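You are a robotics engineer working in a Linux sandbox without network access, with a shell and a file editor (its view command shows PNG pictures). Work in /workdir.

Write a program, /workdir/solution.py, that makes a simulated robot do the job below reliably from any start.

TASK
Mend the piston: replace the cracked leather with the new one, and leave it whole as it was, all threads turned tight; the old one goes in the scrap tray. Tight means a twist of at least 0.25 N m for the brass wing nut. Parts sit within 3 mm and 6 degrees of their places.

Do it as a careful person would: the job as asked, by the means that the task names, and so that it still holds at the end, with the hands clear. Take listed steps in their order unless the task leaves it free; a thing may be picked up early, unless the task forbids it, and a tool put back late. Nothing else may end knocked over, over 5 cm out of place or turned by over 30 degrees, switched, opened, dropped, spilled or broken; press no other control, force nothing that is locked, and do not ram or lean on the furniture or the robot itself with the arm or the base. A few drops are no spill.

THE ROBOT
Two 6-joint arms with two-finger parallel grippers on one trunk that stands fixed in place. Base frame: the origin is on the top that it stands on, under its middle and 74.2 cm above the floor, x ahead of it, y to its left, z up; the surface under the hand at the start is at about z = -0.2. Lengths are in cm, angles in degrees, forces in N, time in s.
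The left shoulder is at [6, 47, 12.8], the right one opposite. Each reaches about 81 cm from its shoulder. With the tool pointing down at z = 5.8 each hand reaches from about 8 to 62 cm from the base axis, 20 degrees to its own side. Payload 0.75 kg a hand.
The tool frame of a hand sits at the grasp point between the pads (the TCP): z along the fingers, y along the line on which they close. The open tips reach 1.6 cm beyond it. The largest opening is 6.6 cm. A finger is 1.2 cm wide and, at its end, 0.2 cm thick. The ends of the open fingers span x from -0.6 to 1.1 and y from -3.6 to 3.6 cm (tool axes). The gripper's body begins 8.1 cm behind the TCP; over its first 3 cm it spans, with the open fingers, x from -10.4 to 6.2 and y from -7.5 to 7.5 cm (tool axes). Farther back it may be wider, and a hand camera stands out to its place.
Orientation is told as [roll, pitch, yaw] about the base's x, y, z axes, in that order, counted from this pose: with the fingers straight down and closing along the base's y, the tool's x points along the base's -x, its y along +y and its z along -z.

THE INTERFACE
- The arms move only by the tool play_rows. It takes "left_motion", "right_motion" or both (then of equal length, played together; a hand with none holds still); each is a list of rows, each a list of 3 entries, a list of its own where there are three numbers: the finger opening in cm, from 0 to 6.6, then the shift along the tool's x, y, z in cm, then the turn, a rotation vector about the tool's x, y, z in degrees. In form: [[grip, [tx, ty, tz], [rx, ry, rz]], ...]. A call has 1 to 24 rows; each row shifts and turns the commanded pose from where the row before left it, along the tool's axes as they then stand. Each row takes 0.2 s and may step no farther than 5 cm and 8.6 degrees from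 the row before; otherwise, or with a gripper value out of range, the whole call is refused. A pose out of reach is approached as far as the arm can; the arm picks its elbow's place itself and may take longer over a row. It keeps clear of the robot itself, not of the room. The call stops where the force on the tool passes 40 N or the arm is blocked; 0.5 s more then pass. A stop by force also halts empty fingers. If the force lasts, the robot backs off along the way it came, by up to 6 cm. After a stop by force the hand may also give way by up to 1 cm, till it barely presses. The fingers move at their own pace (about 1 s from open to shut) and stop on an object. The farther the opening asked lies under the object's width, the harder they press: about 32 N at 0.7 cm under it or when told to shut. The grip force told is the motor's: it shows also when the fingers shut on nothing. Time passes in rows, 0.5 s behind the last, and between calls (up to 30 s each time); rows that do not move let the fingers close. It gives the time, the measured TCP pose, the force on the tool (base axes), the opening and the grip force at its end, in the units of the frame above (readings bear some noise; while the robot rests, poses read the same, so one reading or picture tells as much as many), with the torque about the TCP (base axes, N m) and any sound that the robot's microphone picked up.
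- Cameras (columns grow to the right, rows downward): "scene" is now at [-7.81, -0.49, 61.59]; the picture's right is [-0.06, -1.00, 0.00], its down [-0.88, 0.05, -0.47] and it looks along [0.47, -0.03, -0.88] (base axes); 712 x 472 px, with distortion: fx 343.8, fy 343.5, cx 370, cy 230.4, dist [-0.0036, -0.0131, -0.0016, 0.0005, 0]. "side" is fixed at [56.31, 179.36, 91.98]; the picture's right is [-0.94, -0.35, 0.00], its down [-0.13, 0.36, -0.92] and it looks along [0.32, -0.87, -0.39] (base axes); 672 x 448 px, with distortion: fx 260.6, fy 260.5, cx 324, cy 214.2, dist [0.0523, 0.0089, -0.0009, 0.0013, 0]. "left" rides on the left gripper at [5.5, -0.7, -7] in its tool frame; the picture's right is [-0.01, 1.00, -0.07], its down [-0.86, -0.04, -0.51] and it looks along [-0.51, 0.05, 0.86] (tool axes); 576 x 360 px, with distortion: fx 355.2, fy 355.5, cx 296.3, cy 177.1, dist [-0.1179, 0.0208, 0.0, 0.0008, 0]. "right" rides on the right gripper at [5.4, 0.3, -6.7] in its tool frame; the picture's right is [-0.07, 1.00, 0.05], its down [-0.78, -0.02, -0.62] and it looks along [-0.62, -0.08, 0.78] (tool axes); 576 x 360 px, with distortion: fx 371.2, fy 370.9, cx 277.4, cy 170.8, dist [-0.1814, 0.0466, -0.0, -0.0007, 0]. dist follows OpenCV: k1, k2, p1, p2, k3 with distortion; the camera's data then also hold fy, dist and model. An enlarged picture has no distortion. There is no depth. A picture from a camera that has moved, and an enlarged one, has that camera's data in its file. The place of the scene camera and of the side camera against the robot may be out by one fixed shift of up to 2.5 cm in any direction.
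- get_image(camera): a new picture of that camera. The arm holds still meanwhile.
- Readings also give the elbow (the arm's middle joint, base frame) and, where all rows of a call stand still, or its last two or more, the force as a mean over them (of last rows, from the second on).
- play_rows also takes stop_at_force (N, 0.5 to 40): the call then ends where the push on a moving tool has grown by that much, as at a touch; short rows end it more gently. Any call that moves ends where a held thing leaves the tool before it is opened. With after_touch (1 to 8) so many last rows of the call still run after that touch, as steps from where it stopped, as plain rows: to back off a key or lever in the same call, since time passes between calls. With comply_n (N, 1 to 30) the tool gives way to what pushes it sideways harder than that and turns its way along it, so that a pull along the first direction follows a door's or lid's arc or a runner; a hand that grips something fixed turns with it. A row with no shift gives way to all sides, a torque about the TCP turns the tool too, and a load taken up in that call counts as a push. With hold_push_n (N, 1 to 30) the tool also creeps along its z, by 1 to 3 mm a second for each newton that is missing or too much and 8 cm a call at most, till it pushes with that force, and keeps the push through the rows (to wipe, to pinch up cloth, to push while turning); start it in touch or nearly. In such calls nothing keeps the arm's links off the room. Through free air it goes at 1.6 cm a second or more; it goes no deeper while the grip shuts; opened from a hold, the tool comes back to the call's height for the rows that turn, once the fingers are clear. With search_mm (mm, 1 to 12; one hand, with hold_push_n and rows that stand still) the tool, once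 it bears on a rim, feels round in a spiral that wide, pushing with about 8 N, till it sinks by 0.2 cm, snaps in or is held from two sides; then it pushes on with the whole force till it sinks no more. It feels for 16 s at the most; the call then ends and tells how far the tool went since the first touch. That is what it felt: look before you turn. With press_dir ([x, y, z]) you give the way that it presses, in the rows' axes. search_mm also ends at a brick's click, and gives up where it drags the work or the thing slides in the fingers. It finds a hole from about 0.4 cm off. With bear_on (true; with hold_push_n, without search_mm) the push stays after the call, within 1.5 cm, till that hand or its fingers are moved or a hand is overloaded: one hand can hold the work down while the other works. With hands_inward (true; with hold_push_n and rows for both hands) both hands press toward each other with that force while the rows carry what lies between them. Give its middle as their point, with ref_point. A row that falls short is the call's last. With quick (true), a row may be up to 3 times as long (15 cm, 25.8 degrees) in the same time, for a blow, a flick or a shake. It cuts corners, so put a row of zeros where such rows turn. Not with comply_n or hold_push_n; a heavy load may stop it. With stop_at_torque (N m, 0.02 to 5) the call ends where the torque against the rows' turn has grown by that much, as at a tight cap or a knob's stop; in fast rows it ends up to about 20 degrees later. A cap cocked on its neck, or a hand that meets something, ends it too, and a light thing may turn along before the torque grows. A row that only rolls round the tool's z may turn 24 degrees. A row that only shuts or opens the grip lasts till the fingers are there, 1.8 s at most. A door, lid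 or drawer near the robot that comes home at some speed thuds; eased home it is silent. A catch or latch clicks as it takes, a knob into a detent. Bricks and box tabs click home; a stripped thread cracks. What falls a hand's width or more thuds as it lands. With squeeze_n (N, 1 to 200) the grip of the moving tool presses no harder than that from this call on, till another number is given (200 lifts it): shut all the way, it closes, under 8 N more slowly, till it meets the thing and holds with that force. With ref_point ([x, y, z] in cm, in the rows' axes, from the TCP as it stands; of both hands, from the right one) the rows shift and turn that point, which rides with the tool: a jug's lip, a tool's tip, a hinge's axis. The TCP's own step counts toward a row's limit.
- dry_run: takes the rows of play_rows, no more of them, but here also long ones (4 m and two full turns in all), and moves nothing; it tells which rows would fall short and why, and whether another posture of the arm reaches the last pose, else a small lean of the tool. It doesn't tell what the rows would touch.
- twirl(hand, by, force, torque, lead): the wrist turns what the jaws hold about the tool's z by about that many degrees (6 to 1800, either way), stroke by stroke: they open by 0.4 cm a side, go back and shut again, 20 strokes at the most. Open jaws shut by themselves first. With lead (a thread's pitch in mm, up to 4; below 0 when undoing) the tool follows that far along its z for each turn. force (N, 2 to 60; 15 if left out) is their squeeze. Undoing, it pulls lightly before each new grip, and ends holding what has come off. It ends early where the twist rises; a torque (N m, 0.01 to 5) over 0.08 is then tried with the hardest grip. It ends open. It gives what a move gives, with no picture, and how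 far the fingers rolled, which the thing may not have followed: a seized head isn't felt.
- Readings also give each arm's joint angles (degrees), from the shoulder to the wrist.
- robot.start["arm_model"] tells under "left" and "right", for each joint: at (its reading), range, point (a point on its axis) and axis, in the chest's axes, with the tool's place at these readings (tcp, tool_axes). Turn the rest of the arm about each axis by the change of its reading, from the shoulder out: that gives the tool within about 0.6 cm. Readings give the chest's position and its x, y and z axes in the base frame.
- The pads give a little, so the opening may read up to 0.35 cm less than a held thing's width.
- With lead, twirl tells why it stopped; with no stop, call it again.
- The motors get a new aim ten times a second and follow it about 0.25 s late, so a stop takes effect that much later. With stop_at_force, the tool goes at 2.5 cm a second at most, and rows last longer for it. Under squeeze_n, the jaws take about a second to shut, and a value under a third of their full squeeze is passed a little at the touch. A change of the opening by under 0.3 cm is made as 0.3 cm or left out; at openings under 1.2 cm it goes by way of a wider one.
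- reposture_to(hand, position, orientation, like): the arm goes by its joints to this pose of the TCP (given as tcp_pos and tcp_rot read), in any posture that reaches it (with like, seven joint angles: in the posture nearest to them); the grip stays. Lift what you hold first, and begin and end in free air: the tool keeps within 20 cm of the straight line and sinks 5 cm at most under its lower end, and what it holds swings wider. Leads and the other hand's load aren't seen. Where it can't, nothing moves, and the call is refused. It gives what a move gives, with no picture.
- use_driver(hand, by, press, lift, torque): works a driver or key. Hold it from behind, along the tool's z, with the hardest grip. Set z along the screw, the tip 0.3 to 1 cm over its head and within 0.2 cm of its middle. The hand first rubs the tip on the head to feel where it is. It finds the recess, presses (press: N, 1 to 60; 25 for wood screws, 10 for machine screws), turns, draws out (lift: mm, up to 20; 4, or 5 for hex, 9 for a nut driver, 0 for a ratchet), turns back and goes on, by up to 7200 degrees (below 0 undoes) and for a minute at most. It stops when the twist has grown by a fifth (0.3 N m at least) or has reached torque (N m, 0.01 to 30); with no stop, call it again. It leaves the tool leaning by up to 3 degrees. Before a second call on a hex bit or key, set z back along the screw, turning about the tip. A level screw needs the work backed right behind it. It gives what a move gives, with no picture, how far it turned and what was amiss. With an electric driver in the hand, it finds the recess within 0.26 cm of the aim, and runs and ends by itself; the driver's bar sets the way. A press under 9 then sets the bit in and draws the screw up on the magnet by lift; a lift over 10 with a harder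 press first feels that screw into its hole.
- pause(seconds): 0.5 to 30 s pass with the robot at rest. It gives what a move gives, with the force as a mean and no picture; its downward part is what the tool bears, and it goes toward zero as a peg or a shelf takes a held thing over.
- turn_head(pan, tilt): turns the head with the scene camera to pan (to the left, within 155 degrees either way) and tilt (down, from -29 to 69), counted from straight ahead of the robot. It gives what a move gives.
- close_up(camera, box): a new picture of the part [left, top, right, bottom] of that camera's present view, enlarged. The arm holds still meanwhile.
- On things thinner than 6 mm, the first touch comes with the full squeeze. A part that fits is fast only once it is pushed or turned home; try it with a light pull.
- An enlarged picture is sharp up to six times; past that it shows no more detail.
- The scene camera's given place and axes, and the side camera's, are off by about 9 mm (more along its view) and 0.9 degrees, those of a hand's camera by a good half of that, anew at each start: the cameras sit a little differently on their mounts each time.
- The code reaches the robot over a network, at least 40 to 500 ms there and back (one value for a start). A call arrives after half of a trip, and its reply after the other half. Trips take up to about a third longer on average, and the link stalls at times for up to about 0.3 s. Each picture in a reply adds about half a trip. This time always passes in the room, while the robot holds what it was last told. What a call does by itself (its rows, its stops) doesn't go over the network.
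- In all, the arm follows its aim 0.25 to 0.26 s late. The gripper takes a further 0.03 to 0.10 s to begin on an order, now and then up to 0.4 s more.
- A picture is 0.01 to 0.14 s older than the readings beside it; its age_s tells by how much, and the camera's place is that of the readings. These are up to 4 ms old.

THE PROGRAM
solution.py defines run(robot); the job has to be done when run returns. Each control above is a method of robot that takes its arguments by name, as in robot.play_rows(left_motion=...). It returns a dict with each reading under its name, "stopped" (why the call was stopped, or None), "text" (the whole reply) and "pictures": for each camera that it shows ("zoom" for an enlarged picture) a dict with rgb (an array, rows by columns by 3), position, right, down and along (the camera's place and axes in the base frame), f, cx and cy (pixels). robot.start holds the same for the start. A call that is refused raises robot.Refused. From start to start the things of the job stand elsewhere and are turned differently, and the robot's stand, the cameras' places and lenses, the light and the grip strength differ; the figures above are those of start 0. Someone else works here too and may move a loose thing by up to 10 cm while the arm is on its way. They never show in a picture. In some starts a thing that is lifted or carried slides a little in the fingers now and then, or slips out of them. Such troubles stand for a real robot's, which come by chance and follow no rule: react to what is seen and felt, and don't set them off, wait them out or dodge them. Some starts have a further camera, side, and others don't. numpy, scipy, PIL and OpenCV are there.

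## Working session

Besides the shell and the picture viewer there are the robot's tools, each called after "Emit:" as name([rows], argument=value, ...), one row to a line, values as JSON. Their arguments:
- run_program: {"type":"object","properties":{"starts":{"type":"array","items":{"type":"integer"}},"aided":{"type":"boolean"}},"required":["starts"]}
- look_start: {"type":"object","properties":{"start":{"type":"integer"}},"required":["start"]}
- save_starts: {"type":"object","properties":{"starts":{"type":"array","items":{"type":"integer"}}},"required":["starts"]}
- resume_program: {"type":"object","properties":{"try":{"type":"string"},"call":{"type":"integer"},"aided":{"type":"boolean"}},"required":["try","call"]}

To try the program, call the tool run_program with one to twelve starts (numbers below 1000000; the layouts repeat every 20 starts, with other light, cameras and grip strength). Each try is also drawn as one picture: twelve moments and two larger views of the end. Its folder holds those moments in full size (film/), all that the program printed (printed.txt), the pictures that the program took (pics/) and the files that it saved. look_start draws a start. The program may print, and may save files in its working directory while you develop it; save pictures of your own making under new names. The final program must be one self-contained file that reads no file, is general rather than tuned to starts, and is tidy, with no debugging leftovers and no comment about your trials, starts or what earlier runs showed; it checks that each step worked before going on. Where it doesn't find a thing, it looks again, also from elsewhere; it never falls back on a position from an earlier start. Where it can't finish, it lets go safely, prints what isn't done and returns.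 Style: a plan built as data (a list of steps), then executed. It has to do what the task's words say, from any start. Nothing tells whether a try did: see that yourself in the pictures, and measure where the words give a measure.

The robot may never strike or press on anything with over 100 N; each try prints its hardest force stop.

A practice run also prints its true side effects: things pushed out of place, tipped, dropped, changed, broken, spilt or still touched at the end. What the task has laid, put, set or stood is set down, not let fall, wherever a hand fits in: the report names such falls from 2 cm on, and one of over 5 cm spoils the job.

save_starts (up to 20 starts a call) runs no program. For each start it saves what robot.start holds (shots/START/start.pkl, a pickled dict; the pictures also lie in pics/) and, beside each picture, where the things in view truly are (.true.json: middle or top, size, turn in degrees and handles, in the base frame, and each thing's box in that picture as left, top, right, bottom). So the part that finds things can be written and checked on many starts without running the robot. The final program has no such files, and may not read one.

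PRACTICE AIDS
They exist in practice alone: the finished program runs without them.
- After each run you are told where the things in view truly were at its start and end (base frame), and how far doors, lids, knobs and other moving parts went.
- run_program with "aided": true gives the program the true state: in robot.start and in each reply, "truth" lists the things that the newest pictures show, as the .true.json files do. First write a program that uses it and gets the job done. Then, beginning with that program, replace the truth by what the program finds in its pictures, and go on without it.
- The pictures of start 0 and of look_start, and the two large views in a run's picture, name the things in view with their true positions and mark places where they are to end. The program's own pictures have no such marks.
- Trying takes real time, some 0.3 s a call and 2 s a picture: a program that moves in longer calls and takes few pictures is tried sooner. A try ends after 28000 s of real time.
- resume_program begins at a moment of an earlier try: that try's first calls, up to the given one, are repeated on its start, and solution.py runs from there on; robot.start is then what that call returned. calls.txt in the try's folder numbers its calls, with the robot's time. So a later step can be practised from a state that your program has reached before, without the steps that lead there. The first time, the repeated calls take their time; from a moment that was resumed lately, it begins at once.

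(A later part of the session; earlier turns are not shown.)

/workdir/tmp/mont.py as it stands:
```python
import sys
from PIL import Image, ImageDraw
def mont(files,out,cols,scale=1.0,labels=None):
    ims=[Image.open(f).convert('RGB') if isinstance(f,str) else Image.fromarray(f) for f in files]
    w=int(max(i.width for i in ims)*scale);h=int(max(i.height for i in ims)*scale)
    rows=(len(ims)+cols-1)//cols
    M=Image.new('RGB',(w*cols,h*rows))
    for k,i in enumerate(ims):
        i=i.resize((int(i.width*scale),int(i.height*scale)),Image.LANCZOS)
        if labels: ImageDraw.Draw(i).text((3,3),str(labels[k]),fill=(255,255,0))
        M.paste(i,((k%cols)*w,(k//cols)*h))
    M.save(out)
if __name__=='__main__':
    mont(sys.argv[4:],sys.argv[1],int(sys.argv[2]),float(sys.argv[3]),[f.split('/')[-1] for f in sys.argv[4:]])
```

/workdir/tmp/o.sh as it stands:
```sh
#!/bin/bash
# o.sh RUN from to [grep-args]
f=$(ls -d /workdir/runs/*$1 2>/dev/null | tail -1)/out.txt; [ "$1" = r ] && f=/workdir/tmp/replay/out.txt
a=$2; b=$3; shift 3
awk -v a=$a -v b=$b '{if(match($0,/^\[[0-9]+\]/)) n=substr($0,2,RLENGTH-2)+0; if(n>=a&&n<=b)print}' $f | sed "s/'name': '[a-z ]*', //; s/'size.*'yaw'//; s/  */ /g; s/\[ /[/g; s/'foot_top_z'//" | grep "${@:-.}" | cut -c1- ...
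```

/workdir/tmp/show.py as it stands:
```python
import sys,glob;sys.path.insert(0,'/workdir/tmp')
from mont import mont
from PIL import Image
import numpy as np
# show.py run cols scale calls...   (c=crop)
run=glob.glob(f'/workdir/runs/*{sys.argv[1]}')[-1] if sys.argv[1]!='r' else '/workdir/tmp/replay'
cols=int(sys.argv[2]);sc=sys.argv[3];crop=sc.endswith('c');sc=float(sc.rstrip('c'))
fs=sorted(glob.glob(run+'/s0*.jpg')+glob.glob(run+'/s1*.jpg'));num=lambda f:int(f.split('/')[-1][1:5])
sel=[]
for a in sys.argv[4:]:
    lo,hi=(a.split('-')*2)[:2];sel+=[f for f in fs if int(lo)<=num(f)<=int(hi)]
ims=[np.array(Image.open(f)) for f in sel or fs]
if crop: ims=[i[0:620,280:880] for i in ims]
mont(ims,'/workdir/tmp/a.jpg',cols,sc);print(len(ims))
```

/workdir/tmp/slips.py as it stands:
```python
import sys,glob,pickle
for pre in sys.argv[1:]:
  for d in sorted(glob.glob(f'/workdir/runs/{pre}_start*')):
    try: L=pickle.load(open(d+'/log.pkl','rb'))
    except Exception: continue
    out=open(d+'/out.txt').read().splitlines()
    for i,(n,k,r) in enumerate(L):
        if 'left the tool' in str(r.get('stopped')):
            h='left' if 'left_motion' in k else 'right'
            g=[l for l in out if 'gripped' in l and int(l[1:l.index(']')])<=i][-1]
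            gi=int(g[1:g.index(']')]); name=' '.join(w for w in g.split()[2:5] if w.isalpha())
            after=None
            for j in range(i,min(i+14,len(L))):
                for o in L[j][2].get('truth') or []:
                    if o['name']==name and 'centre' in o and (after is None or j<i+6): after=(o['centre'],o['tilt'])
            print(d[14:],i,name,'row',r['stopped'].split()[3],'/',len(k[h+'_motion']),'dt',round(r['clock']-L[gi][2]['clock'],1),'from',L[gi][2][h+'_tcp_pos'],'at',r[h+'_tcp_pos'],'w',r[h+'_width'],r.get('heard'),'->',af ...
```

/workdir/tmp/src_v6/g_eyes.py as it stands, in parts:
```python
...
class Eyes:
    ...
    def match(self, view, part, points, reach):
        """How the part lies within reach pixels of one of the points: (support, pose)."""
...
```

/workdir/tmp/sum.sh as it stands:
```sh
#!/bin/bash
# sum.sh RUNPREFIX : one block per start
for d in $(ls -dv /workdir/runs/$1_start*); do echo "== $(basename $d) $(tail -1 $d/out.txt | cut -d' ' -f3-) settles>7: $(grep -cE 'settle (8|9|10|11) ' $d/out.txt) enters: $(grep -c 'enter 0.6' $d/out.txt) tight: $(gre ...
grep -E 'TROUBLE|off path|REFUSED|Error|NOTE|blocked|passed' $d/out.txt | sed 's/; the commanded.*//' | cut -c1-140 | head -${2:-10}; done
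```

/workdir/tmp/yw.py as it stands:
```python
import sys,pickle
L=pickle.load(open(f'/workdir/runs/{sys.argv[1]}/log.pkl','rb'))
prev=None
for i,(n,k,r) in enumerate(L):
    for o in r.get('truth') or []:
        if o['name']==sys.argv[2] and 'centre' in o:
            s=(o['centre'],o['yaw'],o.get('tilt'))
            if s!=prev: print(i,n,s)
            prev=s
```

Emit:
run_program(starts=[73,74,75,76,77,78,79,80,81,82,83,84], aided=true)

```text
start 73: the program ran to its end; ended at 886 s after 389 calls; force stops 0; side effects: none; picture: runs/047_start73/film.png
truly, at the start (base frame, cm): new leather middle [23.3, 0.2, 0.5], turned -141.0 degrees; brass follower middle [18.8, 8.3, 8.9], turned -85.0 degrees; red rubber valve middle [18.8, 8.3, 10.8], turned -85.0 degrees; steel valve guard middle [18.8, 8.3, 12.2], turned -85.0 degrees; white spacer middle [18.8, 8.3, 13.5], turned -85.0 degrees; brass wing nut middle [18.8, 8.3, 15.3], turned -85.0 degrees; cracked leather middle [18.8, 8.3, 8.1], turned -85.0 degrees; scrap tray top [22.8, -12.8, 0.1], turned -95.0 degrees; piston leaflet middle [47.0, -0.1, 13.5], turned -72.0 degrees; scrap tray middle [22.8, -12.8, 1.1], turned -95.0 degrees
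truly, at the end (base frame, cm): new leather middle [18.8, 8.3, 8.1], turned -143.0 degrees; brass follower middle [18.8, 8.2, 8.9], turned -84.0 degrees; red rubber valve middle [18.7, 8.3, 10.8], turned -82.0 degrees; steel valve guard middle [18.8, 8.4, 12.2], turned -84.0 degrees; white spacer middle [18.7, 8.4, 13.5], turned -84.0 degrees; brass wing nut middle [18.8, 8.3, 15.3], turned 45.0 degrees; cracked leather middle [22.7, -12.3, 0.9], turned -73.0 degrees; scrap tray top [22.8, -12.8, 0.1], turned -95.0 degrees; scrap tray middle [22.8, -12.8, 1.1], turned -95.0 degrees; piston leaflet middle [47.0, -0.1, 13.5], turned -72.0 degrees
The piston is mended.

start 74: the program ran to its end; ended at 931 s after 408 calls; force stops 0; side effects: none; picture: runs/047_start74/film.png
truly, at the start (base frame, cm): new leather middle [12.9, 17.6, 0.7], turned 142.0 degrees; brass follower middle [27.5, 3.0, 9.7], turned -91.0 degrees; red rubber valve middle [27.5, 3.0, 11.6], turned -91.0 degrees; steel valve guard middle [27.5, 3.0, 13.1], turned -91.0 degrees; white spacer middle [27.5, 3.0, 14.5], turned -91.0 degrees; brass wing nut middle [27.5, 3.0, 16.4], turned -91.0 degrees; cracked leather middle [27.5, 3.0, 8.8], turned -91.0 degrees; scrap tray top [28.3, -17.1, 0.2], turned -80.0 degrees; piston leaflet middle [53.9, -4.3, 12.4], turned -91.0 degrees; scrap tray middle [28.3, -17.1, 1.3], turned -80.0 degrees
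truly, at the end (base frame, cm): new leather middle [27.6, 2.9, 8.8], turned 154.0 degrees; brass follower middle [27.6, 3.0, 9.7], turned -94.0 degrees; red rubber valve middle [27.6, 3.0, 11.7], turned -95.0 degrees; steel valve guard middle [27.5, 3.0, 13.1], turned -96.0 degrees; white spacer middle [27.5, 3.0, 14.5], turned -94.0 degrees; brass wing nut middle [27.5, 3.0, 16.4], turned -14.0 degrees; cracked leather middle [28.4, -16.9, 1.1], turned -105.0 degrees; scrap tray top [28.3, -17.1, 0.2], turned -80.0 degrees; scrap tray middle [28.3, -17.1, 1.3], turned -80.0 degrees
The piston is mended.

start 75: the program ran to its end; ended at 668 s after 351 calls; force stops 0; side effects: none; picture: runs/047_start75/film.png
truly, at the start (base frame, cm): new leather middle [11.6, 23.3, 0.3], turned -178.0 degrees; brass follower middle [29.4, 5.1, 8.1], turned -83.0 degrees; red rubber valve middle [29.4, 5.1, 9.9], turned -83.0 degrees; steel valve guard middle [29.4, 5.1, 11.1], turned -83.0 degrees; white spacer middle [29.4, 5.1, 12.3], turned -83.0 degrees; brass wing nut middle [29.4, 5.1, 14.0], turned -83.0 degrees; cracked leather middle [29.4, 5.1, 7.4], turned -83.0 degrees; scrap tray top [32.8, -16.9, 0.0], turned -85.0 degrees; scrap tray middle [32.8, -16.9, 1.1], turned -85.0 degrees; piston leaflet middle [56.0, 3.5, 13.0], turned -73.0 degrees
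truly, at the end (base frame, cm): new leather middle [29.5, 5.1, 7.4], turned -163.0 degrees; brass follower middle [29.5, 5.1, 8.1], turned -84.0 degrees; red rubber valve middle [29.5, 5.1, 9.9], turned -88.0 degrees; steel valve guard middle [29.5, 5.2, 11.1], turned -85.0 degrees; white spacer middle [29.5, 5.2, 12.3], turned -84.0 degrees; brass wing nut middle [29.4, 5.1, 14.0], turned 49.0 degrees; cracked leather middle [32.9, -16.7, 0.8], turned -101.0 degrees; scrap tray top [32.8, -16.9, 0.0], turned -85.0 degrees; scrap tray middle [32.8, -16.9, 1.1], turned -85.0 degrees
The piston is mended.

start 76: the program ran to its end; ended at 805 s after 403 calls; force stops 0; side effects: none; picture: runs/047_start76/film.png
truly, at the start (base frame, cm): new leather middle [34.3, -2.2, 0.6], turned 25.0 degrees; brass follower middle [24.4, 8.4, 8.5], turned -85.0 degrees; red rubber valve middle [24.4, 8.4, 10.3], turned -85.0 degrees; steel valve guard middle [24.4, 8.4, 11.6], turned -85.0 degrees; white spacer middle [24.4, 8.4, 12.7], turned -85.0 degrees; brass wing nut middle [24.4, 8.4, 14.5], turned -85.0 degrees; cracked leather middle [24.4, 8.4, 7.8], turned -85.0 degrees; scrap tray top [27.8, -12.1, 0.2], turned -67.0 degrees; scrap tray middle [27.8, -12.1, 1.2], turned -67.0 degrees; piston leaflet middle [52.0, 2.7, 13.9], turned -89.0 degrees
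truly, at the end (base frame, cm): new leather middle [24.4, 8.4, 7.8], turned 51.0 degrees; brass follower middle [24.4, 8.4, 8.5], turned -85.0 degrees; red rubber valve middle [24.4, 8.4, 10.3], turned -84.0 degrees; steel valve guard middle [24.4, 8.4, 11.6], turned -85.0 degrees; white spacer middle [24.4, 8.4, 12.8], turned -85.0 degrees; brass wing nut middle [24.4, 8.4, 14.5], turned 87.0 degrees; cracked leather middle [27.6, -11.9, 1.0], turned -90.0 degrees; scrap tray top [27.8, -12.1, 0.2], turned -67.0 degrees; scrap tray middle [27.8, -12.1, 1.2], turned -67.0 degrees
The piston is mended.

start 77: the program ran to its end; ended at 664 s after 366 calls; force stops 0; side effects: none; picture: runs/047_start77/film.png
truly, at the start (base frame, cm): new leather middle [11.1, 20.7, -0.2], turned -5.0 degrees; brass follower middle [17.7, 3.2, 8.1], turned -89.0 degrees; red rubber valve middle [17.7, 3.2, 10.0], turned -89.0 degrees; steel valve guard middle [17.7, 3.2, 11.3], turned -89.0 degrees; white spacer middle [17.7, 3.2, 12.6], turned -89.0 degrees; brass wing nut middle [17.7, 3.2, 14.4], turned -89.0 degrees; cracked leather middle [17.7, 3.2, 7.3], turned -89.0 degrees; scrap tray top [17.6, -21.0, -0.6], turned -99.0 degrees; piston leaflet middle [38.5, 5.0, 13.0], turned -95.0 degrees; scrap tray middle [17.6, -21.0, 0.4], turned -99.0 degrees
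truly, at the end (base frame, cm): new leather middle [17.7, 3.2, 7.3], turned -1.0 degrees; brass follower middle [17.7, 3.3, 8.1], turned -89.0 degrees; red rubber valve middle [17.7, 3.2, 10.0], turned -86.0 degrees; steel valve guard middle [17.7, 3.3, 11.3], turned -88.0 degrees; white spacer middle [17.7, 3.3, 12.6], turned -89.0 degrees; brass wing nut middle [17.7, 3.2, 14.4], turned -66.0 degrees; cracked leather middle [17.5, -20.8, 0.2], turned -129.0 degrees; scrap tray top [17.6, -21.0, -0.6], turned -99.0 degrees; scrap tray middle [17.6, -21.0, 0.4], turned -99.0 degrees; piston leaflet middle [38.5, 5.0, 13.0], turned -95.0 degrees
put on the follower: the brass follower is not where it was
The piston is mended.

start 78: the program ran to its end; ended at 748 s after 378 calls; force stops 0; side effects: none; picture: runs/047_start78/film.png
truly, at the start (base frame, cm): new leather middle [19.4, 18.1, 0.4], turned 140.0 degrees; brass follower middle [18.8, 3.4, 8.1], turned -85.0 degrees; red rubber valve middle [18.8, 3.4, 9.8], turned -85.0 degrees; steel valve guard middle [18.8, 3.4, 11.1], turned -85.0 degrees; white spacer middle [18.8, 3.4, 12.2], turned -85.0 degrees; brass wing nut middle [18.8, 3.4, 13.9], turned -85.0 degrees; cracked leather middle [18.8, 3.4, 7.4], turned -85.0 degrees; scrap tray top [21.7, -17.1, 0.1], turned -97.0 degrees; piston leaflet middle [40.1, 6.2, 12.3], turned -80.0 degrees; scrap tray middle [21.7, -17.1, 1.2], turned -97.0 degrees
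truly, at the end (base frame, cm): new leather middle [18.8, 3.3, 7.4], turned 132.0 degrees; brass follower middle [18.8, 3.4, 8.1], turned -84.0 degrees; red rubber valve middle [18.8, 3.3, 9.8], turned -81.0 degrees; steel valve guard middle [18.8, 3.4, 11.1], turned -79.0 degrees; white spacer middle [18.8, 3.4, 12.2], turned -73.0 degrees; brass wing nut middle [18.8, 3.4, 13.9], turned 88.0 degrees; cracked leather middle [21.9, -16.6, 0.8], turned -114.0 degrees; scrap tray top [21.7, -17.1, 0.1], turned -97.0 degrees; scrap tray middle [21.7, -17.1, 1.2], turned -97.0 degrees; piston leaflet middle [40.1, 6.2, 12.3], turned -80.0 degrees
screw the wing nut on tight: stopped in row 6 (left hand): the held thing left the tool; the commanded pose is now the measured one
The piston is mended.

start 79: the program ran to its end; ended at 925 s after 409 calls; force stops 0; side effects: none; picture: runs/047_start79/film.png
truly, at the start (base frame, cm): new leather middle [15.6, 26.6, 0.1], turned 50.0 degrees; brass follower middle [15.8, -2.3, 7.9], turned -83.0 degrees; red rubber valve middle [15.8, -2.3, 9.6], turned -83.0 degrees; steel valve guard middle [15.8, -2.3, 10.9], turned -83.0 degrees; white spacer middle [15.8, -2.3, 12.0], turned -83.0 degrees; brass wing nut middle [15.8, -2.3, 13.7], turned -83.0 degrees; cracked leather middle [15.8, -2.3, 7.1], turned -83.0 degrees; scrap tray top [19.2, -22.7, -0.3], turned -85.0 degrees; piston leaflet middle [41.0, 0.2, 13.4], turned -69.0 degrees; scrap tray middle [19.2, -22.7, 0.7], turned -85.0 degrees
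truly, at the end (base frame, cm): new leather middle [15.8, -2.3, 7.1], turned 36.0 degrees; brass follower middle [15.8, -2.2, 7.9], turned -82.0 degrees; red rubber valve middle [15.8, -2.3, 9.6], turned -65.0 degrees; steel valve guard middle [15.8, -2.2, 10.9], turned -84.0 degrees; white spacer middle [15.8, -2.2, 12.1], turned -84.0 degrees; brass wing nut middle [15.8, -2.3, 13.7], turned -146.0 degrees; cracked leather middle [18.8, -21.8, 0.5], turned -99.0 degrees; scrap tray top [19.2, -22.7, -0.3], turned -85.0 degrees; scrap tray middle [19.2, -22.7, 0.7], turned -85.0 degrees; piston leaflet middle [41.0, 0.2, 13.4], turned -69.0 degrees
put on the rubber valve: the red rubber valve is not in the fingers
The piston is mended.

start 80: the program ran to its end; ended at 811 s after 374 calls; force stops 0; side effects: none; picture: runs/047_start80/film.png
truly, at the start (base frame, cm): new leather middle [24.7, 15.8, 0.6], turned -55.0 degrees; brass follower middle [16.9, 4.7, 8.9], turned -94.0 degrees; red rubber valve middle [16.9, 4.7, 10.7], turned -94.0 degrees; steel valve guard middle [16.9, 4.7, 12.1], turned -94.0 degrees; white spacer middle [16.9, 4.7, 13.3], turned -94.0 degrees; brass wing nut middle [16.9, 4.7, 15.1], turned -94.0 degrees; cracked leather middle [16.9, 4.7, 8.1], turned -94.0 degrees; scrap tray top [17.1, -16.3, 0.3], turned -96.0 degrees; piston leaflet middle [40.8, -3.9, 13.5], turned -89.0 degrees; scrap tray middle [17.1, -16.3, 1.3], turned -96.0 degrees
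truly, at the end (base frame, cm): new leather middle [16.9, 4.6, 8.1], turned -71.0 degrees; brass follower middle [17.0, 4.7, 8.9], turned -95.0 degrees; red rubber valve middle [16.9, 4.7, 10.7], turned -95.0 degrees; steel valve guard middle [16.9, 4.6, 12.1], turned -90.0 degrees; white spacer middle [16.9, 4.7, 13.3], turned -95.0 degrees; brass wing nut middle [16.9, 4.7, 15.1], turned 32.0 degrees; cracked leather middle [17.2, -15.7, 1.0], turned -117.0 degrees; scrap tray top [17.1, -16.3, 0.3], turned -96.0 degrees; scrap tray middle [17.1, -16.3, 1.3], turned -96.0 degrees; piston leaflet middle [40.8, -3.9, 13.5], turned -89.0 degrees
The piston is mended.

start 81: the program ran to its end; ended at 945 s after 385 calls; force stops 0; side effects: none; picture: runs/047_start81/film.png
truly, at the start (base frame, cm): new leather middle [44.2, 0.8, 0.8], turned 174.0 degrees; brass follower middle [31.6, 0.1, 9.7], turned -92.0 degrees; red rubber valve middle [31.6, 0.1, 11.6], turned -92.0 degrees; steel valve guard middle [31.6, 0.1, 13.1], turned -92.0 degrees; white spacer middle [31.6, 0.1, 14.4], turned -92.0 degrees; brass wing nut middle [31.6, 0.1, 16.4], turned -92.0 degrees; cracked leather middle [31.6, 0.1, 8.8], turned -92.0 degrees; scrap tray top [30.3, -24.1, 0.3], turned -93.0 degrees; scrap tray middle [30.3, -24.1, 1.4], turned -93.0 degrees
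truly, at the end (base frame, cm): new leather middle [31.6, 0.2, 8.8], turned -176.0 degrees; brass follower middle [31.6, 0.2, 9.7], turned -94.0 degrees; red rubber valve middle [31.6, 0.2, 11.7], turned -89.0 degrees; steel valve guard middle [31.6, 0.1, 13.1], turned -91.0 degrees; white spacer middle [31.5, 0.1, 14.4], turned -85.0 degrees; brass wing nut middle [31.6, 0.1, 16.4], turned -79.0 degrees; cracked leather middle [30.4, -23.6, 1.2], turned -110.0 degrees; scrap tray top [30.3, -24.1, 0.3], turned -93.0 degrees; scrap tray middle [30.3, -24.1, 1.4], turned -93.0 degrees
put on the new leather: the new leather is not where it was
put on the follower: the brass follower is not where it was
The piston is mended.

start 82: the program ran to its end; ended at 711 s after 349 calls; force stops 0; side effects: none; picture: runs/047_start82/film.png
truly, at the start (base frame, cm): new leather middle [23.1, 16.7, 0.1], turned 23.0 degrees; brass follower middle [28.2, 5.5, 7.9], turned -95.0 degrees; red rubber valve middle [28.2, 5.5, 9.6], turned -95.0 degrees; steel valve guard middle [28.2, 5.5, 10.9], turned -95.0 degrees; white spacer middle [28.2, 5.5, 12.0], turned -95.0 degrees; brass wing nut middle [28.2, 5.5, 13.7], turned -95.0 degrees; cracked leather middle [28.2, 5.5, 7.1], turned -95.0 degrees; scrap tray top [27.2, -14.9, -0.2], turned -99.0 degrees; scrap tray middle [27.2, -14.9, 0.8], turned -99.0 degrees; piston leaflet middle [48.1, 12.9, 11.8], turned -97.0 degrees
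truly, at the end (base frame, cm): new leather middle [28.2, 5.4, 7.1], turned 6.0 degrees; brass follower middle [28.2, 5.4, 7.9], turned -95.0 degrees; red rubber valve middle [28.2, 5.4, 9.6], turned -98.0 degrees; steel valve guard middle [28.2, 5.5, 10.9], turned -97.0 degrees; white spacer middle [28.2, 5.5, 12.0], turned -96.0 degrees; brass wing nut middle [28.2, 5.5, 13.7], turned 43.0 degrees; cracked leather middle [27.2, -14.9, 0.5], turned -123.0 degrees; scrap tray top [27.6, -15.3, -0.2], turned -99.0 degrees; scrap tray middle [27.6, -15.3, 0.8], turned -99.0 degrees; piston leaflet middle [48.1, 12.9, 11.8], turned -97.0 degrees
The piston is mended.

start 83: the program ran to its end; ended at 717 s after 341 calls; force stops 0; side effects: none; picture: runs/047_start83/film.png
truly, at the start (base frame, cm): new leather middle [9.0, -9.3, 0.7], turned -129.0 degrees; brass follower middle [20.5, 0.6, 8.8], turned -92.0 degrees; red rubber valve middle [20.5, 0.6, 10.6], turned -92.0 degrees; steel valve guard middle [20.5, 0.6, 11.9], turned -92.0 degrees; white spacer middle [20.5, 0.6, 13.1], turned -92.0 degrees; brass wing nut middle [20.5, 0.6, 14.9], turned -92.0 degrees; cracked leather middle [20.5, 0.6, 8.0], turned -92.0 degrees; scrap tray top [20.8, -19.2, 0.3], turned -91.0 degrees; scrap tray middle [20.8, -19.2, 1.4], turned -91.0 degrees; piston leaflet middle [46.2, -0.8, 12.3], turned -110.0 degrees
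truly, at the end (base frame, cm): new leather middle [20.5, 0.6, 8.0], turned -142.0 degrees; brass follower middle [20.5, 0.6, 8.8], turned -92.0 degrees; red rubber valve middle [20.5, 0.6, 10.6], turned -91.0 degrees; steel valve guard middle [20.5, 0.6, 11.9], turned -92.0 degrees; white spacer middle [20.5, 0.6, 13.1], turned -92.0 degrees; brass wing nut middle [20.5, 0.6, 14.9], turned -71.0 degrees; cracked leather middle [20.3, -18.3, 1.1], turned -116.0 degrees; scrap tray top [20.8, -19.2, 0.3], turned -91.0 degrees; scrap tray middle [20.8, -19.2, 1.4], turned -91.0 degrees; piston leaflet middle [46.2, -0.8, 12.3], turned -110.0 degrees
The piston is mended.

start 84: the program ran to its end; ended at 773 s after 357 calls; force stops 0; side effects: none; picture: runs/047_start84/film.png
truly, at the start (base frame, cm): new leather middle [33.3, 20.5, 0.3], turned 4.0 degrees; brass follower middle [28.3, 2.9, 8.8], turned -96.0 degrees; red rubber valve middle [28.3, 2.9, 10.7], turned -96.0 degrees; steel valve guard middle [28.3, 2.9, 12.1], turned -96.0 degrees; white spacer middle [28.3, 2.9, 13.3], turned -96.0 degrees; brass wing nut middle [28.3, 2.9, 15.2], turned -96.0 degrees; cracked leather middle [28.3, 2.9, 8.0], turned -96.0 degrees; scrap tray top [26.6, -16.6, -0.1], turned -96.0 degrees; piston leaflet middle [46.4, -0.9, 11.9], turned -100.0 degrees; scrap tray middle [26.6, -16.6, 0.9], turned -96.0 degrees
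truly, at the end (base frame, cm): new leather middle [28.4, 2.8, 8.0], turned -15.0 degrees; brass follower middle [28.4, 2.8, 8.8], turned -98.0 degrees; red rubber valve middle [28.4, 2.9, 10.7], turned -100.0 degrees; steel valve guard middle [28.4, 2.9, 12.1], turned -100.0 degrees; white spacer middle [28.4, 3.0, 13.4], turned -98.0 degrees; brass wing nut middle [28.3, 2.9, 15.2], turned -60.0 degrees; cracked leather middle [27.0, -15.8, 0.8], turned -122.0 degrees; scrap tray top [26.6, -16.6, -0.1], turned -96.0 degrees; scrap tray middle [26.6, -16.6, 0.9], turned -96.0 degrees; piston leaflet middle [46.4, -0.9, 11.9], turned -100.0 degrees
The piston is mended.
```

```bash
cd /workdir && bash tmp/sum.sh 047; grep -h clinging runs/047_*/out.txt | cut -d' ' -f5 | tr '\n' ' '; python tmp/yw.py 047_start82 "scrap tray"; python tmp/slips.py 047
```

```text
== 047_start73 calls 390 pics 88 clock 883.5 cpu 40.74 settles>7: 0 enters: 6 tight: 23.0 0.5 0.45
[195] off path [-0.02 -0.58  1.63  0.33 -0.97 -0.17]
== 047_start74 calls 409 pics 101 clock 922.0 cpu 52.381 settles>7: 0 enters: 6 tight: 33.0 0.52 0.47
== 047_start75 calls 352 pics 81 clock 666.3 cpu 40.406 settles>7: 0 enters: 6 tight: 35.5 0.51 0.51
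== 047_start76 calls 404 pics 88 clock 803.6 cpu 39.665 settles>7: 0 enters: 6 tight: 23.0 0.45 0.42
== 047_start77 calls 367 pics 89 clock 662.5 cpu 41.423 settles>7: 0 enters: 6 tight: 30.5 0.52 0.47
[193] TROUBLE the brass follower is not where it was
== 047_start78 calls 379 pics 85 clock 746.2 cpu 41.537 settles>7: 1 enters: 6 tight: 30.5 0.5 0.4
[274] NOTE play_rows {'heard': 'thud'}
[274] TROUBLE stopped in row 6 (left hand): the held thing left the tool
== 047_start79 calls 410 pics 93 clock 922.3 cpu 60.888 settles>7: 3 enters: 8 tight: 33.0 0.47 0.43
[229] TROUBLE the red rubber valve is not in the fingers
== 047_start80 calls 375 pics 84 clock 808.8 cpu 37.89 settles>7: 0 enters: 6 tight: 25.5 0.49 0.43
== 047_start81 calls 386 pics 108 clock 942.3 cpu 124.27 settles>7: 0 enters: 6 tight: 23.0 0.49 0.47
[178] TROUBLE the new leather is not where it was
[215] TROUBLE the brass follower is not where it was
== 047_start82 calls 350 pics 80 clock 709.0 cpu 37.371 settles>7: 0 enters: 6 tight: 28.0 0.5 0.45
== 047_start83 calls 342 pics 79 clock 715.4 cpu 36.083 settles>7: 1 enters: 6 tight: 15.5 0.48 0.43
== 047_start84 calls 358 pics 83 clock 771.4 cpu 38.463 settles>7: 1 enters: 7 tight: 13.0 0.47 0.39
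0.187 0.15 0.159 0.188 0.169 0.182 0.124 0.16 0.13 0.184 0.087 0.197 0 start ([27.2, -14.9, 0.8], -99.0, 0)
169 play_rows ([27.6, -15.3, 0.8], -99.0, 0)
047_start78 274 brass wing nut row 6 / 24 dt 4.4 from [8.14, 14.06, 1.55] at [8.21, 14.19, 17.05] w 0.0 thud -> ([8.4, 14.5, 0.8], 0)
```

```bash
cd /workdir && bash tmp/o.sh 047_start82 158 178 | grep -v "free" ; bash tmp/o.sh 047_start79 218 262 | grep -v "free\|travel\|search\|shade"; python tmp/yw.py 047_start82 "cracked leather"; python tmp/yw.py 047_start79 "red rubber valve"
```

```text
[158] travel [28.76 5.48 16.92] 1 0.0 -0.244 2.5
[160] rod 0.628 320 [-0.03 0.1 -0.03 -0.17 -0.02 -0.16]
[162] settle 1 [0.05 0.92 -0.12 0.01 -0.37 -0. ]
[163] settle 0 [0.23 0.19 -0.5 0.13 0.02 -0. ]
[164] gripped cracked leather 2.728 [0.04 -0.03 0.45] 18.7
[165] lifted [-0.02 -0.03 17.48] w 5.07 F [-3.9, -7.6, -3.8] T 0.0 spin 1 t 346.4
[165] travel [27.17 -14.87 5.7 ] 4 0.0 -0.169 1.154
[167] hold 0.496 [0.01 -0.02 0.24 -0.2 -3.26 -0.04] 0.999 tips in part [0.04 0.02 0.21] tilt 3.363 3 2
[168] down 0.18 [29.28 -15.9 0.53] w 4.9 F [-2.2, -2.0, 5.7] T 0.0 spin 19 t 354.6
[171] shade 30.5 94.5 0.323
[171] lying cracked leather 0.6 [0.27 -0.28 0.13] 0.411 tilt 0.667 0
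[171] travel [19.77 -31.14 25.81] 1 0.0 -0.2 1.848
[173] leaflet 0.317 [40.37 16.04 -0.84] -8.0
[173] tray 0.538 [27.95 -15.24 -0.84] 82.053 [14.24 10.27 2.72]
[174] shade 37.5 134.0 0.28
[174] search cracked leather 0.645 [27.5 -14.87 -0.38] [27.2, -14.9, 0.5] tilt 0.402
[174] STEP 10 mount new leather 360.8
[174] grasp left 0 15.0 12.327
[175] travel [23.85 16.5 5.33] 1 0.0 -0.2 1.561
[177] faces new leather [(144, 0.81), (45, 0.46), (-46, 0.13), (17, 0.4)] 0
[177] shade 119.0 95.0 1.253
[177] lying new leather 0.81 [-0.03 0.21 -0.03] 0.031 tilt 0.255 0
[178] settle 0 [0.01 -0.32 -0.42 0.1 -0.12 0.1 ]
[218] settle 2 [0.21 -0.16 -0.62 0.14 0.2 -0.07]
[219] enter 0.6 -0.04 [-0.03 0.05] [0.09 0.04 16.52] w 3.53 F [-0.4, 0.5, -1.0] T -0.01 spin 3 t 510.2
[220] enter 1.2 -0.05 [0.03 0.01] [0.13 -0.03 15.87] w 3.53 F [0.5, 3.4, 0.7] T 0.01 spin 3 t 512.6
[221] seated 0.04 [0.16 0.04 9.25] w 3.53 F [0.7, 2.1, 5.7] T 0.01 spin 3 t 517.2
[222] on rod brass follower 0.555 [-0.03 0.03 -0.22 -0.78 2.07 -0.29] -83.0
[225] rod 0.559 662 [-0. 0.04 0.09 -0.04 -0.07 0.04]
[225] on rod brass follower 0.637 [0.03 -0. 0.19 -0.08 -0.47 0.09] -83.0
[225] STEP 12 mount red rubber valve 522.1
[225] grasp right 0 0.0 0.0
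[227] lying red rubber valve 0.653 [-0. -0.01 -0.02] -0.07 tilt 0.492 0
[228] settle 0 [0.25 0.13 0.37 0.15 -0.12 -0.05]
[229] gripped red rubber valve 1.951 [0.03 -0.05 0.5 ] 1.5
[229] TROUBLE the red rubber valve is not in the fingers
[234] leaflet 0.348 [31.72 -3.09 -1.29] 20.0
[234] tray 0.497 [18.33 -22.26 -1.29] 95.639 [13.12 11.73 3.18]
[236] faces red rubber valve [(75, 0.72), (59, 0.63), (13, 0.41), (29, 0.54)] 0
[239] grasp right 0 0.0 0.0
[241] faces red rubber valve [(65, 0.67), (54, 0.61), (-21, 0.15), (7, 0.36)] 0
[241] lying red rubber valve 0.671 [-0.45 -0.35 0.01] -0.053 tilt 0.558 0
[242] settle 0 [0.08 0.4 0.33 0.03 0.01 0.09]
[243] gripped red rubber valve 0.989 [0.09 0.13 0.57] 1.5
[246] hold 0.579 [-0.06 -0.01 0.03 -0.42 1.89 0.01] 0.94 tips in part [0.18 0.01 0.55] tilt 2.194 1 1
[246] rod 0.566 473 [-0.01 0.02 0.12 0.17 0.04 -0.12]
[258] settle 11 [-0.53 -2.1 -0.12 0.23 0.41 0.05]
[259] enter 0.6 -0.23 [-0.06 0.06] [0.16 0.02 15.3 ] w 1.92 F [-0.4, -1.4, -3.0] T 0.03 spin 2 t 588.6
[260] enter 1.2 -0.01 [-0.04 0.01] [0.16 -0.03 14.89] w 1.94 F [-0.4, 0.3, -1.0] T 0.02 spin 2 t 590.7
[261] seated 0.00 [0.19 -0.03 10.59] w 1.97 F [1.0, 4.5, 9.6] T -0.03 spin 2 t 594.9
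0 start ([28.2, 5.5, 7.1], -95.0, 0)
164 play_rows ([28.2, 5.4, 7.1], -95.0, 0)
165 play_rows ([28.2, 5.3, 15.9], -95.0, 2)
166 play_rows ([26.9, -14.8, 4.7], -123.0, 3)
167 get_image ([26.9, -14.8, 4.6], -123.0, 3)
168 play_rows ([26.9, -14.6, 1.1], -123.0, 1)
169 play_rows ([27.2, -14.9, 0.5], -123.0, 0)
0 start ([15.8, -2.3, 9.6], -83.0, 0)
137 play_rows ([15.8, -2.4, 15.8], -83.0, 0)
138 play_rows ([32.6, -28.1, 4.0], -125.0, 0)
140 play_rows ([32.7, -28.0, -0.1], -125.0, 0)
229 play_rows ([32.7, -28.2, -0.1], -108.0, 0)
243 play_rows ([32.6, -28.2, -0.1], -109.0, 0)
244 play_rows ([32.6, -28.1, 4.1], -109.0, 0)
245 play_rows ([15.8, -2.4, 15.5], -66.0, 1)
247 play_rows ([15.7, -2.3, 15.2], -66.0, 2)
248 play_rows ([15.8, -2.4, 15.3], -66.0, 2)
249 play_rows ([15.8, -2.2, 15.3], -66.0, 2)
250 play_rows ([15.7, -2.4, 15.3], -66.0, 2)
251 play_rows ([15.9, -2.2, 15.3], -66.0, 2)
252 play_rows ([15.8, -2.2, 15.3], -66.0, 2)
258 play_rows ([15.8, -2.5, 15.3], -66.0, 2)
259 play_rows ([15.7, -2.3, 13.9], -66.0, 2)
260 play_rows ([15.8, -2.3, 13.5], -66.0, 2)
261 play_rows ([15.8, -2.2, 9.6], -66.0, 0)
262 play_rows ([15.8, -2.3, 9.6], -65.0, 0)
```

```bash
cd /workdir && grep " tight " runs/047_start75/out.txt; grep " nut " runs/047_start75/out.txt | tail -3;  grep " tight " runs/047_start79/out.txt; grep " nut " runs/047_start79/out.txt | tail -3
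```

```text
[318] tight 3.0 78.56 0.23 0.22 1.74 63.0
[320] tight 5.5 81.292 0.27 0.24 1.74 61.0
[322] tight 8.0 83.364 0.29 0.25 1.74 60.0
[324] tight 10.5 86.097 0.3 0.25 1.74 58.0
[326] tight 13.0 88.278 0.39 0.33 1.74 57.0
[328] tight 15.5 90.676 0.44 0.35 1.74 55.0
[330] tight 18.0 92.967 0.45 0.37 1.76 54.0
[332] tight 20.5 95.557 0.38 0.34 1.79 54.0
[334] tight 23.0 98.352 0.33 0.31 1.82 53.0
[336] tight 25.5 101.055 0.32 0.26 1.82 53.0
[338] tight 28.0 103.384 0.33 0.29 1.85 53.0
[340] tight 30.5 105.899 0.34 0.27 1.85 53.0
[342] tight 33.0 107.995 0.41 0.4 1.85 52.0
[344] tight 35.5 110.1 0.51 0.51 1.85 50.0
[314]   nut 0.62 0.033 136.025 [[12.9, 15.2], -128.0, 0]
[315]   gripped brass wing nut 0.929 [ 0.16 -0.09  0.27] 32.7
[346]   nut 0.421 0.04 -58.692 [[12.8, 15.2], 49.0, 0]
[379] tight 3.0 57.067 0.22 0.17 1.73 -134.0
[381] tight 5.5 59.172 0.23 0.17 1.73 -136.0
[383] tight 8.0 61.447 0.32 0.25 1.73 -138.0
[385] tight 10.5 63.561 0.33 0.3 1.73 -139.0
[387] tight 13.0 66.309 0.37 0.31 1.75 -141.0
[389] tight 15.5 68.68 0.42 0.33 1.75 -143.0
[391] tight 18.0 70.92 0.44 0.41 1.75 -144.0
[393] tight 20.5 73.327 0.41 0.33 1.78 -144.0
[395] tight 23.0 76.16 0.36 0.32 1.8 -145.0
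[397] tight 25.5 78.519 0.34 0.28 1.82 -145.0
[399] tight 28.0 81.411 0.3 0.3 1.85 -145.0
[401] tight 30.5 83.695 0.31 0.29 1.85 -145.0
[403] tight 33.0 85.71 0.47 0.43 1.87 -146.0
[376]   gripped brass wing nut 0.925 [-0.12  0.09  0.27] 33.4
[405]   nut 0.354 -0.058 -80.734 [[12.6, 14.9], -146.0, 0]
[405]   nut 0.586 -0.032 117.475 [[12.6, 14.9], -146.0, 0]
```

```bash
cd /workdir && bash tmp/o.sh 043_start66 160 190 | grep -v "free" ; python tmp/yw.py 043_start66 "cracked leather"; python tmp/show.py 043_start66 2 0.5 166-170
```

```text
[160] rod 0.601 304 [0. 0.11 -0.08 -0.35 0.17 -0.08]
[161] settle 0 [0.4 -0.34 0.1 -0.07 -0.27 0.15]
[162] settle 0 [0.19 0.01 -0.1 -0.08 -0.26 0.12]
[163] gripped cracked leather 2.734 [-0.03 -0. 0.53] 19.0
[164] lifted [-0.07 -0.02 17.48] w 5.7 F [-2.8, -4.0, -2.7] T 0.0 spin -1 t 352.1
[164] travel [14.93 4.04 5.9 ] 5 0.0 -0.171 1.093
[166] hold 0.593 [0.05 -0.01 -0.16 -0.28 -0.82 -0.01] 0.999 tips in part [-0.07 0. 0.69] tilt 0.603 1 1
[167] down -0.04 [14.26 3.52 0.72] w 5.7 F [-0.3, -0.6, 0.8] T 0.02 spin -2 t 360.7
[170] shade 32.5 82.0 0.396
[170] lying cracked leather 0.325 [-0.24 -0.2 0.39] 0.456 tilt 0.652 0
[170] TROUBLE the cracked leather is not where it was
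[172] travel [19.78 -31.15 25.8 ] 4 0.0 -0.2 2.299
[174] leaflet 0.35 [43.45 -16.57 -0.68] -4.0
[174] tray 0.554 [14.87 3.76 -0.68] 175.324 [13.19 11.63 2.28]
[175] shade 31.0 87.5 0.354
[175] search cracked leather 0.631 [15.04 3.88 -0.1 ] [14.4, 3.7, 0.7] tilt 0.496
[176] faces new leather [(142, 0.8), (36, 0.43), (5, 0.33), (26, 0.45)] 0
[176] shade 116.5 86.0 1.355
[176] search new leather 0.801 [38.11 -0.15 -0.56] [37.6, -0.3, 0.3] tilt 0.425
[177] search brass follower 0.745 [25.84 -26.83 -0.77] [25.1, -27.0, 0.8] tilt 0.224
[178] search red rubber valve 0.748 [13.76 -22.04 -0.52] [13.2, -22.3, 0.2] tilt 0.009
[179] search steel valve guard 0.827 [33.34 -19.49 -0.79] [32.6, -19.7, 0.2] tilt 0.086
[180] search white spacer 0.83 [22.93 -17.73 -0.68] [22.3, -17.9, 0.1] tilt 0.097
[181] search brass wing nut 0.703 [12.49 -10. -0.63] [11.8, -10.2, 0.8] tilt 0.38
[182] leaflet 0.35 [43.45 -16.57 -0.68] -4.0
[182] tray 0.561 [14.87 3.74 -0.67] 174.715 [13.13 11.7 2.32]
[183] shade 31.0 87.5 0.354
[183] search cracked leather 0.634 [15.06 3.89 -0.15] [14.4, 3.7, 0.7] tilt 0.5
[183] STEP 10 mount new leather 371.9
[183] grasp right 0 0.0 5.043
[183] travel [38.31 0.14 5.61] 1 0.0 -0.266 2.5
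[185] faces new leather [(114, 0.71), (12, 0.35), (-32, 0.1), (35, 0.52)] 0
[185] shade 115.5 85.5 1.351
[185] lying new leather 0.707 [0.07 0.03 -0.61] -0.491 tilt 0.257 0
[188] settle 2 [-0.29 0.23 0.01 -0.02 0.4 0.04]
[189] settle 0 [0.08 -0.01 0.22 -0.03 0.16 0.01]
[190] gripped new leather 2.778 [-0.02 -0.04 0.27] 19.7
0 start ([24.9, -4.7, 8.2], -95.0, 0)
125 play_rows ([25.0, -4.7, 8.2], -95.0, 0)
163 play_rows ([25.0, -4.7, 8.2], -96.0, 0)
164 play_rows ([25.0, -4.8, 18.0], -96.0, 1)
165 play_rows ([14.5, 3.7, 4.9], -81.0, 1)
167 play_rows ([14.4, 3.7, 1.0], -81.0, 1)
168 play_rows ([14.4, 3.7, 0.7], -82.0, 0)
2
```

View /workdir/tmp/a.jpg

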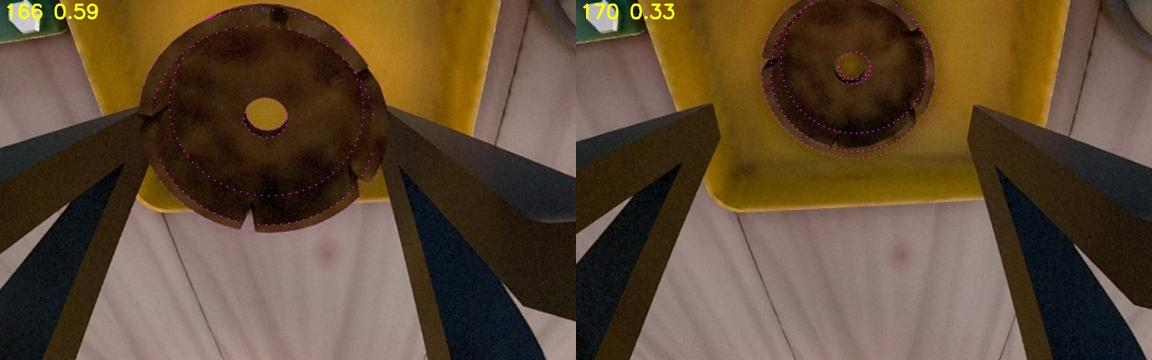

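```bash
cd /workdir && cat > tmp/lz.py <<'E'
import glob,re,sys,numpy as np
rows=[]
for pre in sys.argv[1:]:
  for f in sorted(glob.glob(f'/workdir/runs/{pre}_start*/out.txt')):
    z=[]
    for l in open(f):
        m=re.match(r'\[(\d+)\]\s+lying ([a-z ]+) ([-\d.]+) \[.*\] ([-\d.]+) tilt',l)
        if m:
            rows.append((f[14:-8],int(m[1]),m[2],float(m[3]),float(m[4])))
            if float(m[3])>.42: z.append(float(m[4]))
    print(f[14:-8],round(min(z),2),round(max(z),2),end=' | ')
print()
print([r for r in rows if 0.25<r[3]<0.5])
print(np.percentile([r[4] for r in rows if r[3]>.42 and 'cracked' not in r[2]],[0,1,5,50,95,99,100]))
E
python tmp/lz.py 021 043 047
```

```text
Traceback (most recent call last):
  File "/workdir/tmp/lz.py", line 11, in <module>
    print(f[14:-8],round(min(z),2),round(max(z),2),end=' | ')
                         ~~~^^^
ValueError: min() iterable argument is empty
```

```bash
cd /workdir && python tmp/lz.py 043 047; grep "calib" runs/043_start66/out.txt | tail -2; grep "lying" runs/043_start66/out.txt | cut -c1-120
```

```text
043_start61 -0.31 0.48 | 043_start62 -0.12 0.43 | 043_start63 -0.1 0.54 | 043_start64 -0.06 0.47 | 043_start65 -0.26 0.35 | 043_start66 -0.49 0.11 | 043_start67 -0.31 0.6 | 043_start68 -0.27 0.43 | 043_start69 -0.12 0.53 | 043_start70 -0.27 0.36 | 043_start71 -0.44 0.46 | 043_start72 -0.13 0.42 | 047_start73 -0.3 0.13 | 047_start74 -0.16 0.54 | 047_start75 -0.06 0.57 | 047_start76 -0.28 0.04 | 047_start77 -0.16 0.4 | 047_start78 -0.06 0.35 | 047_start79 -0.08 0.42 | 047_start80 -0.17 0.43 | 047_start81 -0.38 0.42 | 047_start82 -0.02 0.41 | 047_start83 -0.19 0.4 | 047_start84 -0.21 0.35 | 
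[('043_start66', 170, 'cracked leather', 0.325, 0.456)]
[-0.491   -0.33544 -0.23    -0.012    0.1587   0.20034  0.226  ]
[23] calib 0.496 [-1.05  0.32 -0.26  2.83 -2.12 -0.8   1.08  0.58 -0.26 -0.9  -3.27  2.11  0.31 -1.29 -0.78 -0.42  0.04] 1.042 res 1.352
[25] calib 0.568 [-0.95  0.3  -0.18  2.83 -2.16 -0.76  0.93  0.7  -0.34 -0.89 -3.3   1.79  0.37 -1.37 -0.8  -0.37  0.04] 1.042 res 1.348
[107]   lying brass wing nut 0.621 [0.01 0.01 0.11] -0.13 tilt 1.049 0
[119]   lying white spacer 0.805 [-0.04  0.02  0.14] -0.044 tilt 0.204 0
[132]   lying steel valve guard 0.765 [-0.03 -0.01  0.14] -0.159 tilt 0.154 0
[143]   lying red rubber valve 0.664 [-0.05  0.    0.23] 0.0 tilt 0.524 0
[158]   lying brass follower 0.64 [-0.07 -0.04  0.19] 0.106 tilt 0.484 0
[170]   lying cracked leather 0.325 [-0.24 -0.2   0.39] 0.456 tilt 0.652 0
[185]   lying new leather 0.707 [ 0.07  0.03 -0.61] -0.491 tilt 0.257 0
[202]   lying brass follower 0.67 [ 0.19 -0.17  0.19] 0.098 tilt 0.474 0
[217]   lying red rubber valve 0.668 [ 0.23 -0.4  -0.15] 0.007 tilt 0.439 0
[253]   lying steel valve guard 0.769 [ 0.16 -0.07  0.04] -0.075 tilt 0.093 0
[267]   lying white spacer 0.827 [ 0.12 -0.21  0.01] 0.008 tilt 0.112 0
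[286]   lying brass wing nut 0.579 [ 0.02 -0.37 -0.09] -0.043 tilt 0.658 0
```

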